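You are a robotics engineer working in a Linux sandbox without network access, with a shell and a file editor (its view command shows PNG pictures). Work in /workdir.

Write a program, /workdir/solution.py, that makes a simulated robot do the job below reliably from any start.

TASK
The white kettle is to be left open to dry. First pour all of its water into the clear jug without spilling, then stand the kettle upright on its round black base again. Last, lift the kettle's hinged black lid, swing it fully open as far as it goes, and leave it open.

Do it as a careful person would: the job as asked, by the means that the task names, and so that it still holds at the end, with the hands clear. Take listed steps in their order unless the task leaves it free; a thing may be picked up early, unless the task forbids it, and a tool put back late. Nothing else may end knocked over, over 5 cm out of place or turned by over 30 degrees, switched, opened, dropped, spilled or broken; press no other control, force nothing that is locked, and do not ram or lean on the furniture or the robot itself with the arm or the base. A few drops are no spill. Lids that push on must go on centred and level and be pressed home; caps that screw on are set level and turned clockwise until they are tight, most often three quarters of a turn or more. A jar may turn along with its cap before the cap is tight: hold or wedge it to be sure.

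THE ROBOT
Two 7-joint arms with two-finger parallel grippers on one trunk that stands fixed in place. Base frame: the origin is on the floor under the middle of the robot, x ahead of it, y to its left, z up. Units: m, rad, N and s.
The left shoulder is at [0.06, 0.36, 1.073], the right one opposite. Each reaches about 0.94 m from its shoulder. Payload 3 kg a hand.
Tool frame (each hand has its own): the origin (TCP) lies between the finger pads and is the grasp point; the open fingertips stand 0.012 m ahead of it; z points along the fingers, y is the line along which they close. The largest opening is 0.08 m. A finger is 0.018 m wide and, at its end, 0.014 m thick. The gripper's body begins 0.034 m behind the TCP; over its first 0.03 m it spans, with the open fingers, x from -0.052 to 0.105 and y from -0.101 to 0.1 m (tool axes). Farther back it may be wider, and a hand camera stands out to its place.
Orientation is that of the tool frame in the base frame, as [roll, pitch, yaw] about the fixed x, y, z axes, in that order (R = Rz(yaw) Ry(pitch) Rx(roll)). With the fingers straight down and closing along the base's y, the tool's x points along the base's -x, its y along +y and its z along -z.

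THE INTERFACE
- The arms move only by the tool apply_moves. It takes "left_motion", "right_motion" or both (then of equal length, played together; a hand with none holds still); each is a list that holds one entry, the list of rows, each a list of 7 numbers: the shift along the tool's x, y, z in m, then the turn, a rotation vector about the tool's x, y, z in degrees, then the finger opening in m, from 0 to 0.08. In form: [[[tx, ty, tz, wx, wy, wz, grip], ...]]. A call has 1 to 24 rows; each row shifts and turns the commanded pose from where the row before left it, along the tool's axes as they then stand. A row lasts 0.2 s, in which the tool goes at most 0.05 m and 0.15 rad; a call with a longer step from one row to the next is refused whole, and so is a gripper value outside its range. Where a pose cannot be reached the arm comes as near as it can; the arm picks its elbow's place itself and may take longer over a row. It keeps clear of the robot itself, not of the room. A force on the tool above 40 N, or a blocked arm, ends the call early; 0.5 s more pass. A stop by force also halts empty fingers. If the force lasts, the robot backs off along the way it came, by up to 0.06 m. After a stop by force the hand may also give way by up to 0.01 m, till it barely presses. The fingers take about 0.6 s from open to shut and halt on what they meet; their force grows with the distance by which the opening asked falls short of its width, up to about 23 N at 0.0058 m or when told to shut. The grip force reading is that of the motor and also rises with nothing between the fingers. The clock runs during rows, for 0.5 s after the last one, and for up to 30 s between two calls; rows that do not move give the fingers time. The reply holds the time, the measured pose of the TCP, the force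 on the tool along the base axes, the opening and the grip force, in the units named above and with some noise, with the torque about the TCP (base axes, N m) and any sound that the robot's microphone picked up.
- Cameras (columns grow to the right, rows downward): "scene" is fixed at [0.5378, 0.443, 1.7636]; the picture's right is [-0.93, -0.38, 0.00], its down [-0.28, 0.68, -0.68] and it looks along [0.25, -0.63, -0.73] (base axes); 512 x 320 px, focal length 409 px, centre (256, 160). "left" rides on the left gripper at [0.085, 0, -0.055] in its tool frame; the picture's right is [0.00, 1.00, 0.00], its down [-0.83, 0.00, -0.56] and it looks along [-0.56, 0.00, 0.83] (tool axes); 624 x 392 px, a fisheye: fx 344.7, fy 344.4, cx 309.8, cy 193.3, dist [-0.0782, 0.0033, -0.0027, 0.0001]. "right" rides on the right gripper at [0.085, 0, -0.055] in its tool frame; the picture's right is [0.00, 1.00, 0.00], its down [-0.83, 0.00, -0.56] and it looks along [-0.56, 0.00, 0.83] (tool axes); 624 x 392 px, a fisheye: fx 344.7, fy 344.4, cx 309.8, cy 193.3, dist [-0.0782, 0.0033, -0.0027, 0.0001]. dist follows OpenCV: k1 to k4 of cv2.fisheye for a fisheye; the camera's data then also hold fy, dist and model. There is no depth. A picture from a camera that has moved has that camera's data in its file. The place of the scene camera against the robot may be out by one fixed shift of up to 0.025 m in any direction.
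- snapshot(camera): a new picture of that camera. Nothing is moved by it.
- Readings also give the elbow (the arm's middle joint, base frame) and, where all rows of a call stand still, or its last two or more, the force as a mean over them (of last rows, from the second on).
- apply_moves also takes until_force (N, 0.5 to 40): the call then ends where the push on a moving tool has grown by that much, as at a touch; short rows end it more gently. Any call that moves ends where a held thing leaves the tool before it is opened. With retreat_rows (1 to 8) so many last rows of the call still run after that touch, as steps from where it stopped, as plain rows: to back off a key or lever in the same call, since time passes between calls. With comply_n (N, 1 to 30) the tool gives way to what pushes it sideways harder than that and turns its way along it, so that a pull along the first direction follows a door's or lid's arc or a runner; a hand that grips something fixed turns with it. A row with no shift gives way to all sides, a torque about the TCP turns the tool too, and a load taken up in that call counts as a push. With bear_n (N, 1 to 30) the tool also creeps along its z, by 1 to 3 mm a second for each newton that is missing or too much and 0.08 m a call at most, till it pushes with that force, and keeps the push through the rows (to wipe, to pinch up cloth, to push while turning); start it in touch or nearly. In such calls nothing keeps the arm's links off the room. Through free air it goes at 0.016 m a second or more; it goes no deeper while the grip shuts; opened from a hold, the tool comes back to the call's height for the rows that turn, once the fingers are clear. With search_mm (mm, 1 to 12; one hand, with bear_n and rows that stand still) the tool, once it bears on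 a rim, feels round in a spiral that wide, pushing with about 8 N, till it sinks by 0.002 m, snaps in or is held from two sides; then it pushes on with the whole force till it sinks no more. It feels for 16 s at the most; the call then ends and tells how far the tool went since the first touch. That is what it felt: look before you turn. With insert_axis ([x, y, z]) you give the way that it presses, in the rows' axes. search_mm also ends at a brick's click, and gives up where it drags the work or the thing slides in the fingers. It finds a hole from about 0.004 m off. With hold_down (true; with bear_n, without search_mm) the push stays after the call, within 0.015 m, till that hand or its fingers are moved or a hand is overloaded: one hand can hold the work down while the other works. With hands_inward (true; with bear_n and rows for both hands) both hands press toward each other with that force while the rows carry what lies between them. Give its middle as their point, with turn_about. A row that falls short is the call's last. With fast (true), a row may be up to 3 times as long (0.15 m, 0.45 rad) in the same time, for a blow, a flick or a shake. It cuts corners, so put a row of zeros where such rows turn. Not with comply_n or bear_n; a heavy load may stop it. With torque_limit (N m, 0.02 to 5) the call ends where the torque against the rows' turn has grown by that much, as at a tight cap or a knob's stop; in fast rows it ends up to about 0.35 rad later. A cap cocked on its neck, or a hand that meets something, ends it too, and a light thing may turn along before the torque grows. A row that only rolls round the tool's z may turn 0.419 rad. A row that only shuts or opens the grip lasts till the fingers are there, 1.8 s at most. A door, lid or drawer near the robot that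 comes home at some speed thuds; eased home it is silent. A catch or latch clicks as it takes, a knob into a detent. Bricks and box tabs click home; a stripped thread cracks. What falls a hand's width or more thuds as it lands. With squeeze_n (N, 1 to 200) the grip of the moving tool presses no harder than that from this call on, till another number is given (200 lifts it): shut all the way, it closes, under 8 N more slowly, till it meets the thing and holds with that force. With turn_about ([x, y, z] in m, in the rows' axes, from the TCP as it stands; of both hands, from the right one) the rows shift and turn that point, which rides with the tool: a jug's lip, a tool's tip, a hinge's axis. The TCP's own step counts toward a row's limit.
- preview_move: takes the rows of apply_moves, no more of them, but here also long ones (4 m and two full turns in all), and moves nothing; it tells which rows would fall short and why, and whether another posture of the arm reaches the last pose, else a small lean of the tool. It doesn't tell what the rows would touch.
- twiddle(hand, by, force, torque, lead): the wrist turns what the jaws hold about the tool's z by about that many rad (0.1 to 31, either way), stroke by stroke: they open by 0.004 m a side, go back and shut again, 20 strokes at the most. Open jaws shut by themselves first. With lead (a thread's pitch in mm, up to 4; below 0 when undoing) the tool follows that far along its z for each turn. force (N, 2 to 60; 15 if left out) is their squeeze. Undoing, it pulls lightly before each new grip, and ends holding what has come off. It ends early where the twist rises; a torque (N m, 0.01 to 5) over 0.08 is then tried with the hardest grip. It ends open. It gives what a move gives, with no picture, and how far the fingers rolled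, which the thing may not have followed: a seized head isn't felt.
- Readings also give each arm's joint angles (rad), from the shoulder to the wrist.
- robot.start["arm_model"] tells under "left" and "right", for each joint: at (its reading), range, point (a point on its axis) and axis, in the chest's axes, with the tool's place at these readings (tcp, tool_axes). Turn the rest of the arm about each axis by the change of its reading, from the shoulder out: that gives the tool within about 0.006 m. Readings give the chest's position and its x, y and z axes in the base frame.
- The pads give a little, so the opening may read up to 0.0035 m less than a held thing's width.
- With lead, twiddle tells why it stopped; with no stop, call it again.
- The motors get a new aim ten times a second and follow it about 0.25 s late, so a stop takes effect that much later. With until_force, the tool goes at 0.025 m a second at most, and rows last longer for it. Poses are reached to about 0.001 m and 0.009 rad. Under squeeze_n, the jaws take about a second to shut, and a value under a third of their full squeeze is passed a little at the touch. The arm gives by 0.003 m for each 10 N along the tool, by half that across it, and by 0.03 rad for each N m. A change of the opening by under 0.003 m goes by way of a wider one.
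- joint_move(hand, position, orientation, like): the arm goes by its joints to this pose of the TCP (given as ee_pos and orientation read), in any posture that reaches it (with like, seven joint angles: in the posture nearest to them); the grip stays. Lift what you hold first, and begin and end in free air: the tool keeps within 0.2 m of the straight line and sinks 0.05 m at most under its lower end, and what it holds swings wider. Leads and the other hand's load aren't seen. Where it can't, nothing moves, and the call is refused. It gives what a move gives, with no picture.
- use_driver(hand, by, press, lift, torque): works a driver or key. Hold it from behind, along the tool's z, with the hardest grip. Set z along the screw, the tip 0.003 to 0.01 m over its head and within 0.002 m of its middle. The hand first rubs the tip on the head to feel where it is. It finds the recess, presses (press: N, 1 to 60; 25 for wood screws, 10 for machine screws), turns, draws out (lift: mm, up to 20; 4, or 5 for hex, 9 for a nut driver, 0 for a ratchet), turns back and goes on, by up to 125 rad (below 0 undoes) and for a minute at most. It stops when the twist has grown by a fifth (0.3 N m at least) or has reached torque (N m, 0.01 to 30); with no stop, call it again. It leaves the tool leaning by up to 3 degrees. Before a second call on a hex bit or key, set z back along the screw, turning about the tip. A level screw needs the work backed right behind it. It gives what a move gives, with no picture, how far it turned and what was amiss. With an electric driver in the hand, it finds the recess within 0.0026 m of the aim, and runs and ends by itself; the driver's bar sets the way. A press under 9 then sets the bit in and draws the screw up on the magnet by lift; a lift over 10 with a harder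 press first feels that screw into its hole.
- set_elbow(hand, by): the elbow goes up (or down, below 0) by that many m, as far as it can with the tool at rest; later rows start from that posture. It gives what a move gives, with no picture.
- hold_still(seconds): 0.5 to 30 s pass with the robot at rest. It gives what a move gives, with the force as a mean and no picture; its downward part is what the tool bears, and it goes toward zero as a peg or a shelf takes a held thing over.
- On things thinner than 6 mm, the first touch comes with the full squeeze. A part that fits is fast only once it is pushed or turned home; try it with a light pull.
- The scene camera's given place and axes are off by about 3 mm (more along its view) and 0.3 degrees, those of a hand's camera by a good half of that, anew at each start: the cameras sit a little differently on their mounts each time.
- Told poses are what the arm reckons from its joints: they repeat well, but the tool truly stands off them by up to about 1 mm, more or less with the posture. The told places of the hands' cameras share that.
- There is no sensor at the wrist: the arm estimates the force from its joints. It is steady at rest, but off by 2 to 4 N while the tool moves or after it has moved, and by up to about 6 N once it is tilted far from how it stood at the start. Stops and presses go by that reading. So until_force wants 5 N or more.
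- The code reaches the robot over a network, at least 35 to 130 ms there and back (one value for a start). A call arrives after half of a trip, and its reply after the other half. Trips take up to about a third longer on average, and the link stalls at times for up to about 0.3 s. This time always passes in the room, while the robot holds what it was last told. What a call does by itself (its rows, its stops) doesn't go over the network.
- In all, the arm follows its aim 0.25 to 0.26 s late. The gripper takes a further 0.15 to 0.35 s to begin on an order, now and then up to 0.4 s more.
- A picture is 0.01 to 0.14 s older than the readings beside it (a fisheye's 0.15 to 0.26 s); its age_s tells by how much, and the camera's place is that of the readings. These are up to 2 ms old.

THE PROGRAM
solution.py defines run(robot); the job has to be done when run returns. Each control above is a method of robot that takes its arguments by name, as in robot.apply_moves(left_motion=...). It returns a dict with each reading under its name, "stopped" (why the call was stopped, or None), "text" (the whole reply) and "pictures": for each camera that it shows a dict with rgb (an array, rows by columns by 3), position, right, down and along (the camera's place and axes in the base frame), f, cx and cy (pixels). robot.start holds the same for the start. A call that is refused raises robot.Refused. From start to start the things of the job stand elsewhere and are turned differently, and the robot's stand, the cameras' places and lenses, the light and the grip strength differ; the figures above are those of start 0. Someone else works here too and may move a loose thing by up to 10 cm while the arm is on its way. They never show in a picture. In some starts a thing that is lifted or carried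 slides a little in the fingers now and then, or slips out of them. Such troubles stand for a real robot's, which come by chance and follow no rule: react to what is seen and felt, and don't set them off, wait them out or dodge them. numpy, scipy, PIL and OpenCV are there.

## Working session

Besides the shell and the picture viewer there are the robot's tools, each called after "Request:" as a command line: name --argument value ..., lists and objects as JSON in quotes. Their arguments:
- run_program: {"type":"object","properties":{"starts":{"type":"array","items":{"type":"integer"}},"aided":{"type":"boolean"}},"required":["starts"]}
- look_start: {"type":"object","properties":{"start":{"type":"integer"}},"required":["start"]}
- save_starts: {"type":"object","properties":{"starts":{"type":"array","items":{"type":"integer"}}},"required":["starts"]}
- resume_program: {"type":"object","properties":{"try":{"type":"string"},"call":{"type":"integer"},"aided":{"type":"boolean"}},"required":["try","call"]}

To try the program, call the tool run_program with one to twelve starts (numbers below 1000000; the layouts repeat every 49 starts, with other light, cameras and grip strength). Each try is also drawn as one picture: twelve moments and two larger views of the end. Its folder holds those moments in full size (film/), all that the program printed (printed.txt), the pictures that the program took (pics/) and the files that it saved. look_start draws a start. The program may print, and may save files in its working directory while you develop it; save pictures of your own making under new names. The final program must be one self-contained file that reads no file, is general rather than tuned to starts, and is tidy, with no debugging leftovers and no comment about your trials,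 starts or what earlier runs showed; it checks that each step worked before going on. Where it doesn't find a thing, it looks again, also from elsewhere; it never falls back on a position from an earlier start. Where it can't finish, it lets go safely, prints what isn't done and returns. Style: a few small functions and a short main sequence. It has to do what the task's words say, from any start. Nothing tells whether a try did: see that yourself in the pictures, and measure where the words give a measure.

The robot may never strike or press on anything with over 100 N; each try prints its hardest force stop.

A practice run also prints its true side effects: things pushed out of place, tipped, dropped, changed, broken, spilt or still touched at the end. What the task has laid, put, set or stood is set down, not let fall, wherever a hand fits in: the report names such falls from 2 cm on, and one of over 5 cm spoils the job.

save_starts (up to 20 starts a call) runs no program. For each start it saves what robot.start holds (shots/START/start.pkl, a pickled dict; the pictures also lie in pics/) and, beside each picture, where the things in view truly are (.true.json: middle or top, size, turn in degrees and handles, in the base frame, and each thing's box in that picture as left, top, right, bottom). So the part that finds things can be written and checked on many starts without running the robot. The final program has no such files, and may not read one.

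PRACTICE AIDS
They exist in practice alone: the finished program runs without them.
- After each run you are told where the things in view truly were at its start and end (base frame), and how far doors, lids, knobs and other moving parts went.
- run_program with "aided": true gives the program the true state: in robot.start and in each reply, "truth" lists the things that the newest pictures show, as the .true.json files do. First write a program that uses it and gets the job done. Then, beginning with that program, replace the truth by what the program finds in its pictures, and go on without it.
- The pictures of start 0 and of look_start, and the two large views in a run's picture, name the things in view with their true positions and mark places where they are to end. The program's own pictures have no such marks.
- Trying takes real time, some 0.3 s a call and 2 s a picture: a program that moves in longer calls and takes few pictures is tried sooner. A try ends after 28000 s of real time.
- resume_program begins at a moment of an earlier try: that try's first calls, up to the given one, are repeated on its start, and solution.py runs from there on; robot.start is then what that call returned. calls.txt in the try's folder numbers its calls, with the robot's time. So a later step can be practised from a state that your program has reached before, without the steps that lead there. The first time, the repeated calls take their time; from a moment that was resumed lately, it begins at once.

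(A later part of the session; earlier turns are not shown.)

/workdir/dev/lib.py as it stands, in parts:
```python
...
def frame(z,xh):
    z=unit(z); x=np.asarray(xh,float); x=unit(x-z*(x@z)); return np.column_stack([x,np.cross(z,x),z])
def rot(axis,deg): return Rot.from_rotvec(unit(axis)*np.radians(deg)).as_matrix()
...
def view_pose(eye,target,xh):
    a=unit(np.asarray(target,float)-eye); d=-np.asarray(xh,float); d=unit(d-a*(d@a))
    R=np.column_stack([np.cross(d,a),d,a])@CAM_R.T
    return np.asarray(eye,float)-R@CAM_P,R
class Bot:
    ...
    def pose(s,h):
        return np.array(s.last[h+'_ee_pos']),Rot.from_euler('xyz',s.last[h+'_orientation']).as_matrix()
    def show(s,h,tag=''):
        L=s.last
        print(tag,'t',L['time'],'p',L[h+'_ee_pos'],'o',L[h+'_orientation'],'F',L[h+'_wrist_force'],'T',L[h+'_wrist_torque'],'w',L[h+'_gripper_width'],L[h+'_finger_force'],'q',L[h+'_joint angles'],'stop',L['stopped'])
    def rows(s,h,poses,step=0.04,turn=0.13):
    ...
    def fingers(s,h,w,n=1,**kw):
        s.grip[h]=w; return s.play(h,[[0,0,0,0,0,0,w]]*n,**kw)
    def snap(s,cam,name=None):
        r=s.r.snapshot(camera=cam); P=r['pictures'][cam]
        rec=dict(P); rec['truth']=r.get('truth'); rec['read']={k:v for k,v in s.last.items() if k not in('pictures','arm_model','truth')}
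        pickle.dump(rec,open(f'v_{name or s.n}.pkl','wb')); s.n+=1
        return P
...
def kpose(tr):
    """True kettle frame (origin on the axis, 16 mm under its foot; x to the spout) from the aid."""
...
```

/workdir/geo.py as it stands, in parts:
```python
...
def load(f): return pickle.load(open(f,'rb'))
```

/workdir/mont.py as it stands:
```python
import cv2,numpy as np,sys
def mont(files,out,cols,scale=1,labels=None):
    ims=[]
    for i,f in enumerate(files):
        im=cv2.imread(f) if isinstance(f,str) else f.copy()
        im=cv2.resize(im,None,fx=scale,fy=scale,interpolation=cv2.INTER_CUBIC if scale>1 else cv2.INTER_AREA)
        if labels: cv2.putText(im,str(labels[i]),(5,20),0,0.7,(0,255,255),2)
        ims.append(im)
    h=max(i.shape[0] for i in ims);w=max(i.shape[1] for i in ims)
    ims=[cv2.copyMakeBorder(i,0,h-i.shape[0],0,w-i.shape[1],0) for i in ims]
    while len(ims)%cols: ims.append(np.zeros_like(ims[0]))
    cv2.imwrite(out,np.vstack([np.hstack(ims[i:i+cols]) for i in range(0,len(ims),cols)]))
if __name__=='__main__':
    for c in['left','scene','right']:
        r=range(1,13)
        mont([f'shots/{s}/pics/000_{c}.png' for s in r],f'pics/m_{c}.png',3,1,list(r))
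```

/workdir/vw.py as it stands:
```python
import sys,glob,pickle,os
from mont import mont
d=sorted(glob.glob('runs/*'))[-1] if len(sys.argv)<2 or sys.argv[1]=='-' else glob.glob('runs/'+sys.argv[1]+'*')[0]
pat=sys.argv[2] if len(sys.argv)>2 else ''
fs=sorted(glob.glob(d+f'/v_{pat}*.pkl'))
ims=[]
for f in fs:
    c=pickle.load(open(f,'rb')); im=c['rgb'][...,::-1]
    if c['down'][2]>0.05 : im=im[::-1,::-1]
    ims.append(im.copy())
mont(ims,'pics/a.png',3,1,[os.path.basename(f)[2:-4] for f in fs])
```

Request:
run_program --starts '[0]' --aided true

```text
start 0: the program ran to its end; ended at 57 s after 39 calls; force stops 0; side effects: kettle is still touched; kettle lid was not taken as far as it goes; picture: runs/009_start0/film.png
truly, at the start (base frame, m): kettle middle [0.78, -0.234, 0.914], turned -90.0 degrees; water jug middle [0.856, 0.08, 0.905], turned 76.0 degrees; kettle lid middle [0.78, -0.206, 1.015], turned to -0.0 degrees (shut 0.0, open 82.0)
truly, at the end (base frame, m): kettle middle [0.74, -0.083, 1.066], turned -92.0 degrees; water jug middle [0.856, 0.08, 0.905], turned 76.0 degrees; kettle base top [0.78, -0.202, 0.817], turned 180.0 degrees; kettle lid middle [0.741, -0.044, 1.163], turned to -0.0 degrees (shut 0.0, open 82.0); kettle switch middle [0.643, -0.111, 0.992], turned to 0.0 degrees (shut 0.0, open 14.0); kettle base plug middle [0.982, -0.05, 0.97], turned -90.0 degrees; mug middle [0.65, -0.02, 0.847], turned -80.0 degrees; kettle base middle [0.78, -0.202, 0.811], turned -90.0 degrees; kettle base cord middle [0.937, -0.091, 0.833]; mug middle [0.66, 0.11, 0.847], turned -110.0 degrees
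truly, parts that move: kettle lid turns from 0 (shut) to 82 (open) degrees: -0 at the start, -0 to -0 on the way, -0 at the end; kettle switch turns from 0 (shut) to 14 (open) degrees: 0 at the start, 0 to 0 on the way, 0 at the end
 o [3.138, 0.56, -1.864] F [-0.4, 1.1, 0.5] T [-0.18, -0.11, -0.11] w 0.0602 0.0 q [0.009, 0.337, -0.457, 1.621, 0.716, 1.374, -1.915] stop None
turned K [ 0.7806 -0.2057  0.7996] ypr [57.1  0.3  0.1] tcp in K [-0.3033 -0.0848  0.2984] F [-0.4, 1.1, 0.5] T [-0.18, -0.11, -0.11] w 0.0602 0.0 [-0.0]
 t 19.8 p [0.6433, -0.2407, 1.0956] o [-1.586, -0.089, -1.965] F [1.0, -0.1, 2.3] T [0.1, 0.27, -0.02] w 0.0799 0.1 q [0.71, 0.627, 0.182, 1.468, -2.384, 0.703, -2.218] stop None
 t 23.1 p [0.7361, -0.2788, 0.9945] o [-1.592, -0.091, -1.972] F [0.0, 0.5, 2.2] T [0.0, 0.3, -0.03] w 0.05 0.0 q [0.686, 1.213, 0.215, 0.717, -2.388, 0.532, -2.367] stop None
at rel ypr [ 0.2 -0.  -0.2] tcp [-86.6  -2.  194.4] lipshift [-1.  1. -0.] F [0.0, 0.5, 2.2] w 0.05 [ 0.7  1.2  0.2  0.7 -2.4  0.5 -2.4]
grip rel ypr [ 0.3  0.8 -0.1] tcp [-86.7  -1.9 195. ] lipshift [-1.  1. -3.] F [0.2, 0.1, 3.9] w 0.024 [ 0.7  1.2  0.2  0.7 -2.4  0.5 -2.4]
lift rel ypr [ 0.1  4.8 -0.5] tcp [-87.3  -2.3 196. ] lipshift [  0.   1. -16.] F [0.8, 0.5, -8.2] w 0.0251 [ 0.7  1.2  0.2  0.7 -2.3  0.5 -2.4]
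up rel ypr [ 0.1  7.1 -0.3] tcp [-87.4  -2.4 194.6] lipshift [  0.   1. -21.] F [1.7, 1.0, -9.1] w 0.0257 [ 0.7  1.1  0.2  0.7 -2.2  0.4 -2.6]
carried rel ypr [ 0.6  9.6 -0.7] tcp [-88.   -1.8 195.3] lipshift [  0.   2. -29.] F [1.3, 0.1, -10.4] w 0.0267 [ 0.6  0.6  0.2  1.4 -2.   1.  -2.5]
20 rel ypr [ 0.4  5.6 -0.7] tcp [-89.5  -1.9 195.1] lipshift [  2.   1. -17.] F [0.1, -0.2, -10.0] w 0.0254 [ 0.6  0.6  0.2  1.4 -1.9  0.9 -2.3]
35 rel ypr [ 0.5  4.8 -0.4] tcp [-89.1  -1.4 195. ] lipshift [  2.   1. -15.] F [1.2, 0.2, -10.5] w 0.0251 [ 0.5  0.6  0.3  1.4 -1.9  0.9 -2. ]
50 rel ypr [ 0.6  1.3 -0.4] tcp [-88.5  -2.1 194. ] lipshift [ 1.  2. -4.] F [1.4, -0.1, -9.9] w 0.0248 [ 0.5  0.6  0.3  1.4 -1.9  0.8 -1.8]
65 rel ypr [1.2 0.5 0.2] tcp [-88.8  -1.4 194.1] lipshift [ 1.  3. -2.] F [0.6, 0.2, -10.0] w 0.0248 [ 0.5  0.6  0.3  1.4 -1.9  0.8 -1.5]
80 rel ypr [ 1.6 -6.7  0.6] tcp [-86.4  -1.3 194.2] lipshift [-4.  3. 19.] F [0.4, 0.7, -9.9] w 0.0273 [ 0.4  0.6  0.4  1.4 -2.   0.7 -1.3]
50 rel ypr [ 1.3 -2.2  0. ] tcp [-86.   -1.4 194.9] lipshift [-2.  3.  5.] F [1.1, 0.4, -10.2] w 0.0248 [ 0.5  0.6  0.3  1.4 -1.9  0.8 -1.8]
20 rel ypr [ 4.4  1.2 -2.3] tcp [-86.8   1.2 195.3] lipshift [-1. 10. -5.] F [1.3, 1.6, -11.2] w 0.024 [ 0.6  0.6  0.2  1.4 -1.9  0.9 -2.2]
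0 rel ypr [ 3.1  6.7 -0.7] tcp [-88.    1.3 195.6] lipshift [  1.   6. -21.] F [1.0, 1.1, -10.8] w 0.0257 [ 0.6  0.6  0.2  1.4 -2.   1.  -2.5]
```

```bash
cd /workdir; python3 vw.py
```

```text
(no output)
```

View /workdir/pics/a.png

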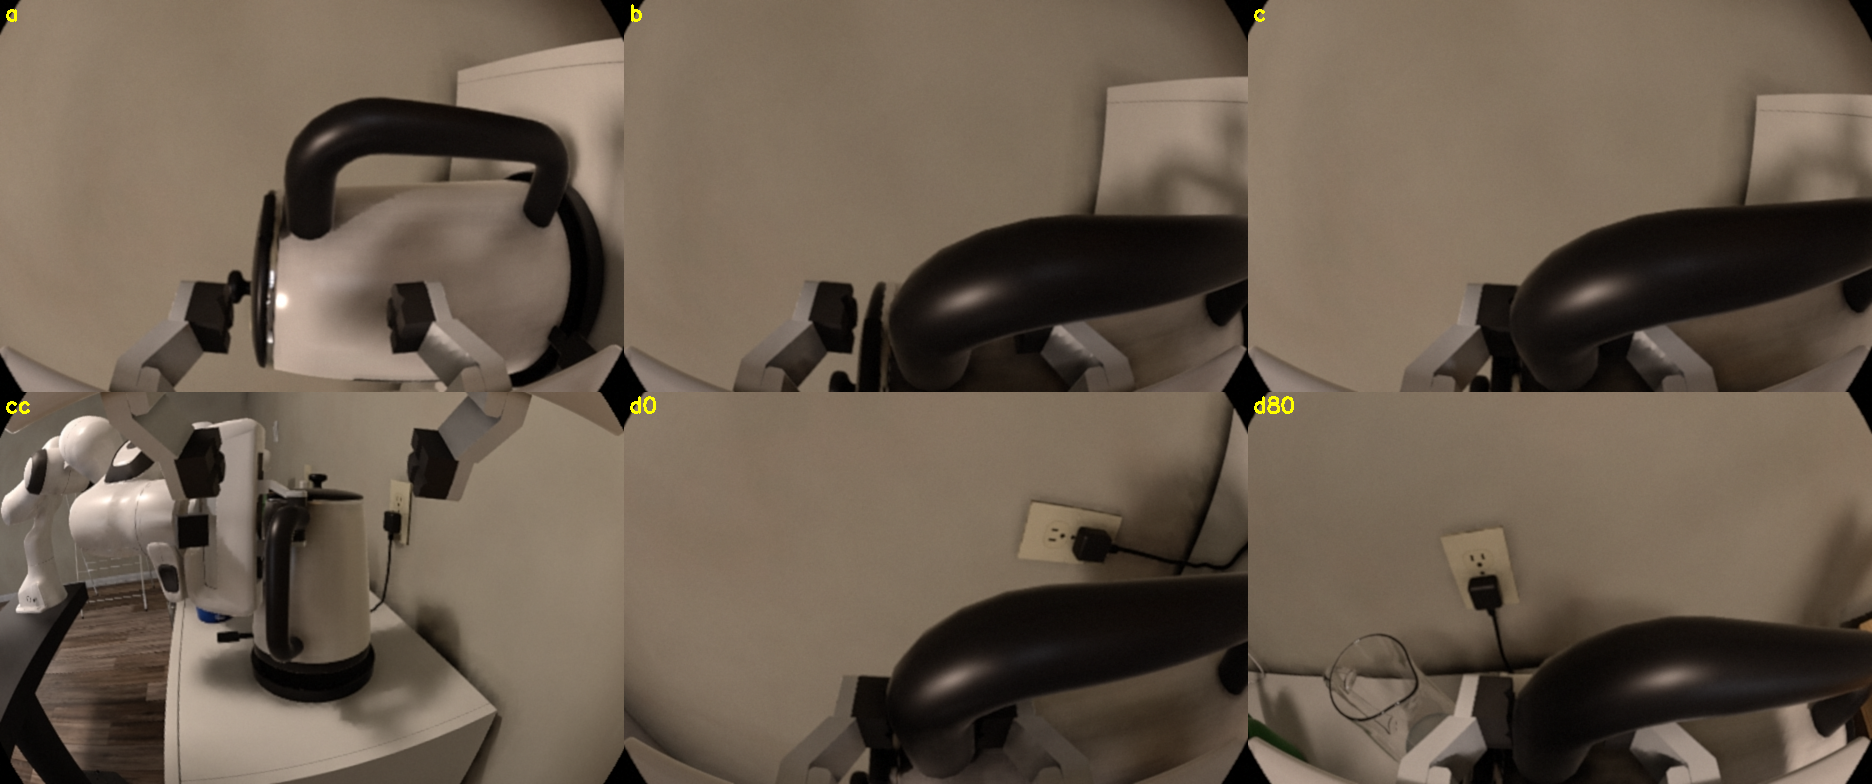

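```bash
cd /workdir; cat > dev/a1.py <<'E'
Z=np.array([0,0,1.]); LIP=np.array([0.076,0,0.209]); HINGE=np.array([-0.062,0,0.215]); KNOB=np.array([0.013,0,0.238])
def T(p,R):
    M=np.eye(4); M[:3,:3]=R; M[:3,3]=p; return M
def sh(*v): return T(np.array(v,float).ravel(),np.eye(3))
def tn(ax,d): return T([0,0,0],rot(ax,d))
inv=np.linalg.inv
def blend(A,B,t):
    return T(A[:3,3]+t*(B[:3,3]-A[:3,3]),A[:3,:3]@Rot.from_rotvec(t*Rot.from_matrix(A[:3,:3].T@B[:3,:3]).as_rotvec()).as_matrix())
def heading(M): return np.degrees(np.arctan2(-M[0,1],M[1,1]))
def tilt(M): return np.degrees(np.arccos(np.clip(M[2,2],-1,1)))
class B(Bot):
    def H(s,h): return T(*s.pose(h))
    def follow(s,h,path,step=0.035,turn=0.11,**kw):
        ts=np.linspace(0,1,21); P=[path(t) for t in ts]
        n=sum(max(np.linalg.norm(b[:3,3]-a[:3,3])/step,Rot.from_matrix(a[:3,:3].T@b[:3,:3]).magnitude()/turn) for a,b in zip(P,P[1:]))
        calls=max(1,int(np.ceil(n/19))); n=min(24,int(np.ceil(n/calls*1.25))+1)
        e=np.minimum(np.minimum(np.arange(1,n+1),np.arange(n,0,-1)),max(1,n/5)); e=np.cumsum(e)/e.sum()
        for c in range(calls):
            A=s.H(h); err=inv(path(c/calls))@A; rows=[]
            for t in e:
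                N=path((c+t)/calls)@blend(err,np.eye(4),t); D=inv(A)@N; A=N
                rows.append([*map(float,D[:3,3]),*map(float,np.degrees(Rot.from_matrix(D[:3,:3]).as_rotvec())),s.grip[h]])
            s.last=s.r.apply_moves(**{h+'_motion':[rows]},**kw)
            if s.last['stopped']: print('STOP',s.last['stopped']); return False
        D=inv(path(1))@s.H(h); d=np.linalg.norm(D[:3,3]); a=np.degrees(Rot.from_matrix(D[:3,:3]).magnitude())
        if d>0.004 or a>2: print('  off',h,round(d,4),round(a,1),s.last[h+'_joint angles'],s.last['text'][:200].split('time')[0])
        return True
    def to(s,h,G,**kw):
        A=s.H(h); return s.follow(h,lambda t:blend(A,G,t),**kw)
    def see(s,cams,name):
        tr={}
        for c in cams:
            s.snap(c,f'{s.n:02d}{name}_{c}'); rec=pickle.load(open(f'v_{s.n-1:02d}{name}_{c}.pkl','rb'))
            for t in rec['truth']: tr[t['name']]=t
        s.tr=tr
        if 'water jug' in tr:
            j=tr['water jug']; a=np.radians(j['yaw']); J=np.array([j['centre'][0]-0.0245*np.cos(a),j['centre'][1]-0.0245*np.sin(a),1.009])
            if hasattr(s,'J') and np.linalg.norm(J-s.J)>0.003: print('!!! JUG MOVED',name,np.round(J-s.J,3))
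            s.J=J
        r=kpose(list(tr.values())) if 'kettle' in tr else None
        if r is None: print('no truth',name); return None
        K=T(*r); L=s.last; G=inv(K)@s.H('left')
        print(name,'t',L['time'],'K',np.round(K[:3,3],4),'head %.1f tilt %.1f'%(heading(K),tilt(K)),'lid',tr['kettle lid']['now'],end=' ')
        if s.grip['left']==0: print('tcp',np.round(1e3*G[:3,3]),'rel',np.round(Rot.from_matrix(BAR[:3,:3]@G[:3,:3].T).as_euler('ZYX',degrees=True),1),'lip',np.round(1e3*(K[:3,:3]@LIP+K[:3,3]-s.J)),'Fz',L['left_wrist_force'][2],'w',L['left_gripper_width'],L['left_finger_force'],np.round(L['left_joint angles'],1),end='')
        print()
        return K
_R=rot([0,1,0],5)@frame([np.cos(np.radians(80)),-np.sin(np.radians(80)),0],[-1,0,0]); BAR=T(np.array([-0.088,0,0.1945])+0.002*_R[:,2],_R)
POST=T([-0.1245,0,0.125],rot(Z,-25)@frame([np.cos(.45),0,-np.sin(.45)],[0,0,-1]))
def look(b,h,eye,target):
    d=np.array(target)-eye; b.to(h,T(*view_pose(np.array(eye),target,[-d[0],-d[1],-0.3])))
def stand(p,s,th=0): return sh(p)@tn(Z,s)@tn([0,1,0],th)
def lip_at(p,s,th): return stand(p,s,th)@sh(-LIP)
def run(robot):
    b=B(robot); K=T(*kpose(robot.start['truth'])); k=K[:3,3]
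    look(b,'left',k+[-0.14,0.30,0.48],k+[0.08,0.30,0.18]); b.see(['left'],'jug')
    look(b,'right',k+[-0.18,-0.22,0.34],k+[0,-0.02,0.12]); K=b.see(['right'],'kettle')
    b.grip['right']=0.065
    for i in range(3):
        b.to('right',K@POST@sh(0,0,-0.09)); K1=b.see(['right'],'post')
        moved=np.linalg.norm((K1-K)[:3,3])>0.01; K=K1
        if not moved: break
        print('!!! KETTLE MOVED')
    b.to('right',K@POST,step=0.015); b.see(['right'],'atpost'); b.fingers('right',0.0)
    s0=57; turn=s0-heading(K); b.follow('right',lambda t:K@tn(Z,t*turn)@POST,turn=0.04)
    b.fingers('right',0.06); b.to('right',b.H('right')@sh(0,0,-0.08)); b.grip['right']=0.08
    k=K[:3,3]; eye=k+[-0.08,-0.36,0.27]
    look(b,'right',eye,k+[0,0,0.13]); K=b.see(['right'],'turned'); base=K[:3,3].copy()
    G=sh(0,0,0.1)@K@BAR@sh(0,0,-0.12)
    b.last=robot.joint_move(hand='left',position=list(G[:3,3]),orientation=list(Rot.from_matrix(G[:3,:3]).as_euler('xyz')),like=[0.7,0.65,0.15,1.5,-2.3,0.7,-2.2])
    b.grip['left']=0.05
    for i in range(3):
        b.to('left',K@BAR@sh(0,0,-0.09)); K1=b.see(['left'],'bar')
        moved=np.linalg.norm((K1-K)[:3,3])>0.01; K=K1
        if not moved: break
        print('!!! KETTLE MOVED')
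    b.to('left',K@BAR,step=0.012); b.fingers('left',0.0); b.last=robot.hold_still(seconds=1)
    K=b.see(['left','right'],'grip'); hold=inv(K)@b.H('left')
    def carry(K1,**kw):
        K0=b.H('left')@inv(hold); A=K0@sh(LIP); Bb=K1@sh(LIP)
        return b.follow('left',lambda t:blend(A,Bb,t)@sh(-LIP)@hold,**kw)
    carry(sh(0,0,0.035)@K,step=0.004); b.last=robot.hold_still(seconds=1); K=b.see(['left','right'],'lift'); hold=inv(K)@b.H('left')
    carry(stand(base+[0,0,0.13],s0),step=0.012); K=b.see(['right'],'up'); hold=inv(K)@b.H('left')
    s=76; d=rot(Z,s)[:,0]; n=rot(Z,s)[:,1]
    carry(lip_at(b.J+0.14*n-0.06*d+[0,0,0.10],s,40),step=0.012,turn=0.04)
    look(b,'right',eye+[0,0.12,0],b.J+[-0.03,-0.12,0.03])
    K=b.see(['left','right'],'peek'); hold=inv(K)@b.H('left')
    def spot(th): return lip_at(b.J-0.018*d+[0,0,0.022+0.05/np.tan(np.radians(min(th,90)))],s,th)
    for th in (45,60,70,77,84,91,98,105,112):
        carry(spot(th),step=0.012,turn=0.04 if th<=70 else 0.012)
        if th>70: b.last=robot.hold_still(seconds=1)
        K=b.see(['left','right'] if th in(60,84,112) else ['right'],'pour%d'%th); hold=inv(K)@b.H('left')
    b.last=robot.hold_still(seconds=3)
    carry(spot(75),turn=0.04,step=0.012); carry(lip_at(b.J-0.06*d+[0,0,0.11],s,45),turn=0.04,step=0.012)
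    look(b,'right',eye,k+[0,0,0.13])
    carry(stand(base+[0,0,0.13],s0),step=0.012,turn=0.04); K=b.see(['right'],'back'); hold=inv(K)@b.H('left')
    base=np.array([*b.tr['kettle base']['centre'][:2],0.8])
    for z in (0.04,0.014,0.012):
        carry(stand(base+[0,0,z],s0),step=0.008,turn=0.03); K=b.see(['left','right'] if z==0.012 else ['right'],'down'); hold=inv(K)@b.H('left')
    carry(stand(base+[0,0,-0.004],s0),step=0.0015,until_force=6); K=b.see(['right'],'touch')
    b.fingers('left',0.05); b.to('left',b.H('left')@sh(0,0,-0.1),step=0.015); b.to('left',sh(-0.1,0.2,0.15)@b.H('left'))
    K=b.see(['right'],'stood'); b.see(['scene'],'stood')
    def knob(a): 
        pitch=np.radians(75-50*a/82); p=HINGE+rot([0,1,0],-a)@(KNOB-HINGE)
        return T(p,frame([np.cos(pitch),0,-np.sin(pitch)],[-1,0,-1]))
    b.grip['right']=0.05
    b.to('right',K@knob(0)@sh(0,0,-0.09)); K=b.see(['right'],'knob')
    b.to('right',K@knob(0),step=0.012); b.show('right'); b.fingers('right',0.0,squeeze_n=10); b.show('right'); b.see(['right'],'atknob')
    for a0,a1 in((0,40),(40,75),(75,82),(82,86)):
        b.follow('right',lambda t:K@knob(a0+t*(a1-a0)),step=0.008,turn=0.04); b.show('right'); b.see(['right'],'lid%d'%a1)
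    b.fingers('right',0.05); b.to('right',b.H('right')@sh(0,0,-0.08),step=0.015)
    look(b,'right',k+[-0.28,-0.14,0.36],k+[0,0,0.2]); b.last=robot.hold_still(seconds=2); b.see(['right'],'end')
E
cat dev/lib.py dev/a1.py > solution.py
```

```text
(no output)
```

Request:
run_program --starts '[2]' --aided true

```text
start 2: the program ran to its end; ended at 164 s after 99 calls; force stops 0; side effects: none; picture: runs/010_start2/film.png
truly, at the start (base frame, m): kettle middle [0.78, -0.133, 0.914], turned -90.0 degrees; water jug middle [0.89, 0.197, 0.905], turned 156.0 degrees; kettle lid middle [0.781, -0.105, 1.015], turned to -0.0 degrees (shut 0.0, open 82.0)
truly, at the end (base frame, m): kettle middle [0.762, -0.128, 0.914], turned -123.0 degrees; water jug middle [0.89, 0.197, 0.905], turned 156.0 degrees; kettle lid middle [0.751, -0.146, 1.072], turned to 82.0 degrees (shut 0.0, open 82.0); mug middle [0.65, 0.08, 0.847], turned -80.0 degrees; kettle switch middle [0.668, -0.096, 0.838], turned to 0.0 degrees (shut 0.0, open 14.0); mug middle [0.66, 0.21, 0.847], turned -110.0 degrees; kettle base middle [0.78, -0.102, 0.811], turned -90.0 degrees; kettle base plug middle [0.982, 0.05, 0.97], turned -90.0 degrees; teaspoon middle [0.65, 0.33, 0.807], turned -170.0 degrees
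truly, parts that move: kettle lid turns from 0 (shut) to 82 (open) degrees: -0 at the start, -0 to 82 on the way, 82 at the end; kettle switch turns from 0 (shut) to 14 (open) degrees: 0 at the start, 0 to 0 on the way, 0 at the end
0.8131] head 56.8 tilt 0.4 lid -0.0 tcp [-86.  -2. 195.] rel [2.9 1.6 2.6] lip [ -90. -227.   13.] Fz -12.1 w 0.0238 36.1 [ 0.8  0.8 -0.2  1.3 -2.7  0.6 -1.8]
down t 122.7 K [ 0.7821 -0.1031  0.813 ] head 56.8 tilt 0.4 lid -0.0 tcp [-86.  -1. 195.] rel [2.7 1.6 2.5] lip [ -90. -226.   13.] Fz -12.4 w 0.0238 35.7 [ 0.8  0.8 -0.2  1.3 -2.7  0.6 -1.7]
STOP stopped in row 16 (left hand): the force on the tool changed by as much as was asked; the commanded pose now lies on the row's line, as far along as the tool got
touch t 126.8 K [ 0.7789 -0.1019  0.7997] head 57.5 tilt 0.3 lid -0.0 tcp [-86.  -2. 195.] rel [3.  1.9 2.4] lip [ -92. -224.   -1.] Fz -7.5 w 0.0238 35.9 [ 0.8  0.8 -0.2  1.3 -2.7  0.7 -1.8]
  off left 0.0765 1.0 [2.367, 0.091, -1.731, 2.354, -2.854, 0.798, -1.623] 
stood t 136.1 K [ 0.7801 -0.1017  0.7998] head 57.1 tilt 0.2 lid -0.0 
stood t 136.1 K [ 0.7801 -0.1017  0.7998] head 57.1 tilt 0.2 lid -0.0 
knob t 139.2 K [ 0.7801 -0.1017  0.7998] head 57.1 tilt 0.2 lid -0.0 
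 t 142.1 p [0.7869, -0.0886, 1.0382] o [-3.135, 0.262, -2.142] F [-0.1, -0.7, -1.2] T [0.1, 0.07, -0.08] w 0.05 0.0 q [0.304, 0.653, 0.033, 1.265, 0.161, 1.019, -0.742] stop None
 t 144.9 p [0.7873, -0.0888, 1.0379] o [-3.141, 0.255, -2.143] F [-0.7, -0.8, -0.9] T [0.1, -0.09, -0.07] w 0.0234 9.7 q [0.304, 0.66, 0.033, 1.25, 0.161, 1.035, -0.74] stop None
atknob t 144.9 K [ 0.7791 -0.1004  0.8001] head 57.4 tilt 0.1 lid -0.0 
 t 148.6 p [0.7696, -0.1163, 1.0807] o [-3.138, 0.691, -2.143] F [1.9, 0.9, -0.8] T [0.08, -0.01, -0.09] w 0.0234 9.8 q [0.07, 0.412, 0.244, 1.674, 0.616, 0.613, -1.157] stop None
lid40 t 148.6 K [ 0.7791 -0.1014  0.8001] head 57.4 tilt 0.1 lid 39.6 
 t 152.0 p [0.7438, -0.1567, 1.0937] o [-3.133, 1.058, -2.138] F [0.8, -0.7, 3.9] T [0.11, 0.14, -0.28] w 0.0234 9.6 q [-0.206, 0.3, 0.466, 1.874, 1.328, 0.571, -1.843] stop None
lid75 t 152.0 K [ 0.7789 -0.1019  0.7997] head 57.5 tilt 0.3 lid 76.0 
 t 153.5 p [0.7396, -0.1626, 1.0927] o [-3.129, 1.131, -2.135] F [0.6, 0.9, 2.2] T [0.23, -0.03, -0.3] w 0.0234 8.5 q [-0.246, 0.291, 0.483, 1.899, 1.463, 0.611, -1.974] stop None
lid82 t 153.5 K [ 0.7784 -0.1022  0.7995] head 57.3 tilt 0.4 lid 81.4 
 t 154.9 p [0.7358, -0.1667, 1.0923] o [-3.136, 1.176, -2.143] F [1.6, 3.6, 4.6] T [0.23, -0.02, -0.4] w 0.0234 9.3 q [-0.271, 0.281, 0.492, 1.922, 1.543, 0.641, -2.047] stop None
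lid86 t 154.9 K [ 0.7791 -0.1008  0.8013] head 57.3 tilt 1.1 lid 82.0 
end t 164.2 K [ 0.7791 -0.1014  0.7998] head 57.3 tilt 0.2 lid 82.0
```

```bash
cd /workdir; cat $(ls -d runs/* | tail -1)/printed.txt | cut -c1-260 | head -22; sed -i "s/mont(ims,'pics\/a.png',3,1,/mont(ims,'pics\/a.png',3 if len(ims)<13 else 5,1 if len(ims)<13 else 0.6,/" vw.py; python3 vw.py
```

```text
jug t 2.2 K [ 0.78   -0.1015  0.8001] head 90.0 tilt 0.1 lid -0.0 
kettle t 5.3 K [ 0.78   -0.1015  0.8001] head 90.0 tilt 0.1 lid -0.0 
post t 8.4 K [ 0.78   -0.1015  0.8001] head 90.0 tilt 0.1 lid -0.0 
atpost t 10.9 K [ 0.78   -0.1015  0.8001] head 90.0 tilt 0.1 lid -0.0 
turned t 22.5 K [ 0.7783 -0.1017  0.7996] head 58.0 tilt 0.4 lid -0.0 
bar t 28.3 K [ 0.7783 -0.1017  0.7996] head 58.0 tilt 0.4 lid -0.0 
grip t 34.3 K [ 0.7783 -0.1017  0.7996] head 58.0 tilt 0.4 lid -0.0 tcp [-87.  -1. 194.] rel [0.  0.9 0.1] lip [ -93. -223.   -1.] Fz -1.8 w 0.0243 35.9 [ 0.8  0.8 -0.2  1.3 -2.6  0.6 -1.8]
lift t 39.1 K [ 0.7734 -0.1109  0.8286] head 58.2 tilt 3.2 lid -0.0 tcp [-87.  -1. 195.] rel [-0.   2.8  0. ] lip [ -93. -223.   24.] Fz -16.4 w 0.0241 35.5 [ 0.8  0.8 -0.2  1.3 -2.5  0.6 -1.9]
up t 42.3 K [ 0.779  -0.102   0.9304] head 56.9 tilt 0.3 lid -0.0 tcp [-86.  -1. 195.] rel [-0.1  2.3 -0.1] lip [ -93. -225.  131.] Fz -15.4 w 0.0241 36.1 [ 0.8  0.7 -0.2  1.3 -2.5  0.4 -2. ]
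peek t 51.3 K [ 0.7158 -0.0221  0.997 ] head 75.5 tilt 39.8 lid -0.0 tcp [-87.  -2. 195.] rel [-0.5  2.1 -0.2] lip [-148.  -23.  100.] Fz -13.6 w 0.0239 35.9 [ 0.7  0.2 -0.3  1.7 -2.2  0.4 -1.6]
pour45 t 55.6 K [ 0.8584 -0.025   0.9865] head 76.4 tilt 44.6 lid -0.0 tcp [-87.  -2. 195.] rel [-0.   1.9 -0.1] lip [ -6. -17.  73.] Fz -14.2 w 0.0239 36.2 [ 0.5  0.7 -0.2  1.  -1.9  0.1 -1.8]
pour60 t 58.4 K [ 0.856  -0.0411  1.0207] head 76.2 tilt 59.5 lid -0.0 tcp [-86.  -2. 195.] rel [ 0.3  1.4 -0.1] lip [ -4. -16.  52.] Fz -14.6 w 0.0239 35.7 [ 0.4  0.8 -0.2  1.  -1.9  0.  -1.6]
pour70 t 60.7 K [ 0.8526 -0.0454  1.0481] head 75.5 tilt 69.9 lid -0.0 tcp [-87.  -2. 195.] rel [0.3 1.1 0.3] lip [ -4. -17.  40.] Fz -15.0 w 0.0239 35.8 [ 0.3  0.8 -0.2  1.  -1.9 -0.  -1.4]
pour77 t 66.1 K [ 0.854  -0.0435  1.0685] head 76.1 tilt 76.5 lid -0.0 tcp [-86.  -2. 195.] rel [0.4 0.6 0.5] lip [ -5. -16.  35.] Fz -14.1 w 0.0239 36.4 [ 0.3  0.8 -0.1  0.9 -2.  -0.1 -1.3]
pour84 t 71.4 K [ 0.8543 -0.0392  1.0886] head 75.6 tilt 83.7 lid -0.0 tcp [-87.  -2. 195.] rel [1.  0.3 0.9] lip [ -5. -17.  27.] Fz -13.3 w 0.0241 36.1 [ 0.2  0.8 -0.   0.9 -2.1 -0.1 -1.1]
pour91 t 76.9 K [ 0.855  -0.0308  1.1102] head 75.4 tilt 90.8 lid 0.0 tcp [-86.  -2. 195.] rel [ 1.5 -0.1  1.3] lip [ -6. -16.  22.] Fz -12.4 w 0.0241 35.4 [ 0.1  0.8  0.1  0.8 -2.2 -0.1 -0.9]
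pour98 t 82.2 K [ 0.8578 -0.02    1.1344] head 75.3 tilt 97.7 lid 0.1 tcp [-86.  -1. 195.] rel [ 1.8 -0.3  1.7] lip [ -5. -16.  22.] Fz -10.1 w 0.0241 36.0 [-0.   0.9  0.2  0.8 -2.3 -0.1 -0.8]
pour105 t 88.3 K [ 0.8613 -0.0067  1.1594] head 75.6 tilt 105.1 lid 0.3 tcp [-87.  -2. 195.] rel [ 2.5 -0.2  2.1] lip [ -7. -17.  23.] Fz -11.5 w 0.0241 36.4 [-0.1  0.9  0.3  0.8 -2.3 -0.1 -0.7]
pour112 t 93.4 K [0.8677 0.0093 1.181 ] head 75.9 tilt 112.3 lid 0.4 tcp [-87.  -2. 195.] rel [ 2.5 -0.3  2.3] lip [ -4. -18.  23.] Fz -11.6 w 0.0241 35.9 [-0.2  0.9  0.5  0.8 -2.4 -0.1 -0.7]
back t 115.7 K [ 0.7754 -0.1084  0.9272] head 57.3 tilt 1.7 lid -0.0 tcp [-86.  -2. 195.] rel [2.7 1.3 2.4] lip [ -93. -226.  125.] Fz -13.3 w 0.0238 36.2 [ 0.8  0.7 -0.2  1.3 -2.6  0.4 -1.9]
down t 119.6 K [ 0.7791 -0.1004  0.8401] head 57.4 tilt 0.1 lid -0.0 tcp [-86.  -2. 195.] rel [2.9 1.5 2.3] lip [ -92. -224.   40.] Fz -11.5 w 0.0238 36.3 [ 0.8  0.8 -0.2  1.3 -2.7  0.6 -1.8]
down t 121.5 K [ 0.7794 -0.1033  0.8131] head 56.8 tilt 0.4 lid -0.0 tcp [-86.  -2. 195.] rel [2.9 1.6 2.6] lip [ -90. -227.   13.] Fz -12.1 w 0.0238 36.1 [ 0.8  0.8 -0.2  1.3 -2.7  0.6 -1.8]
```

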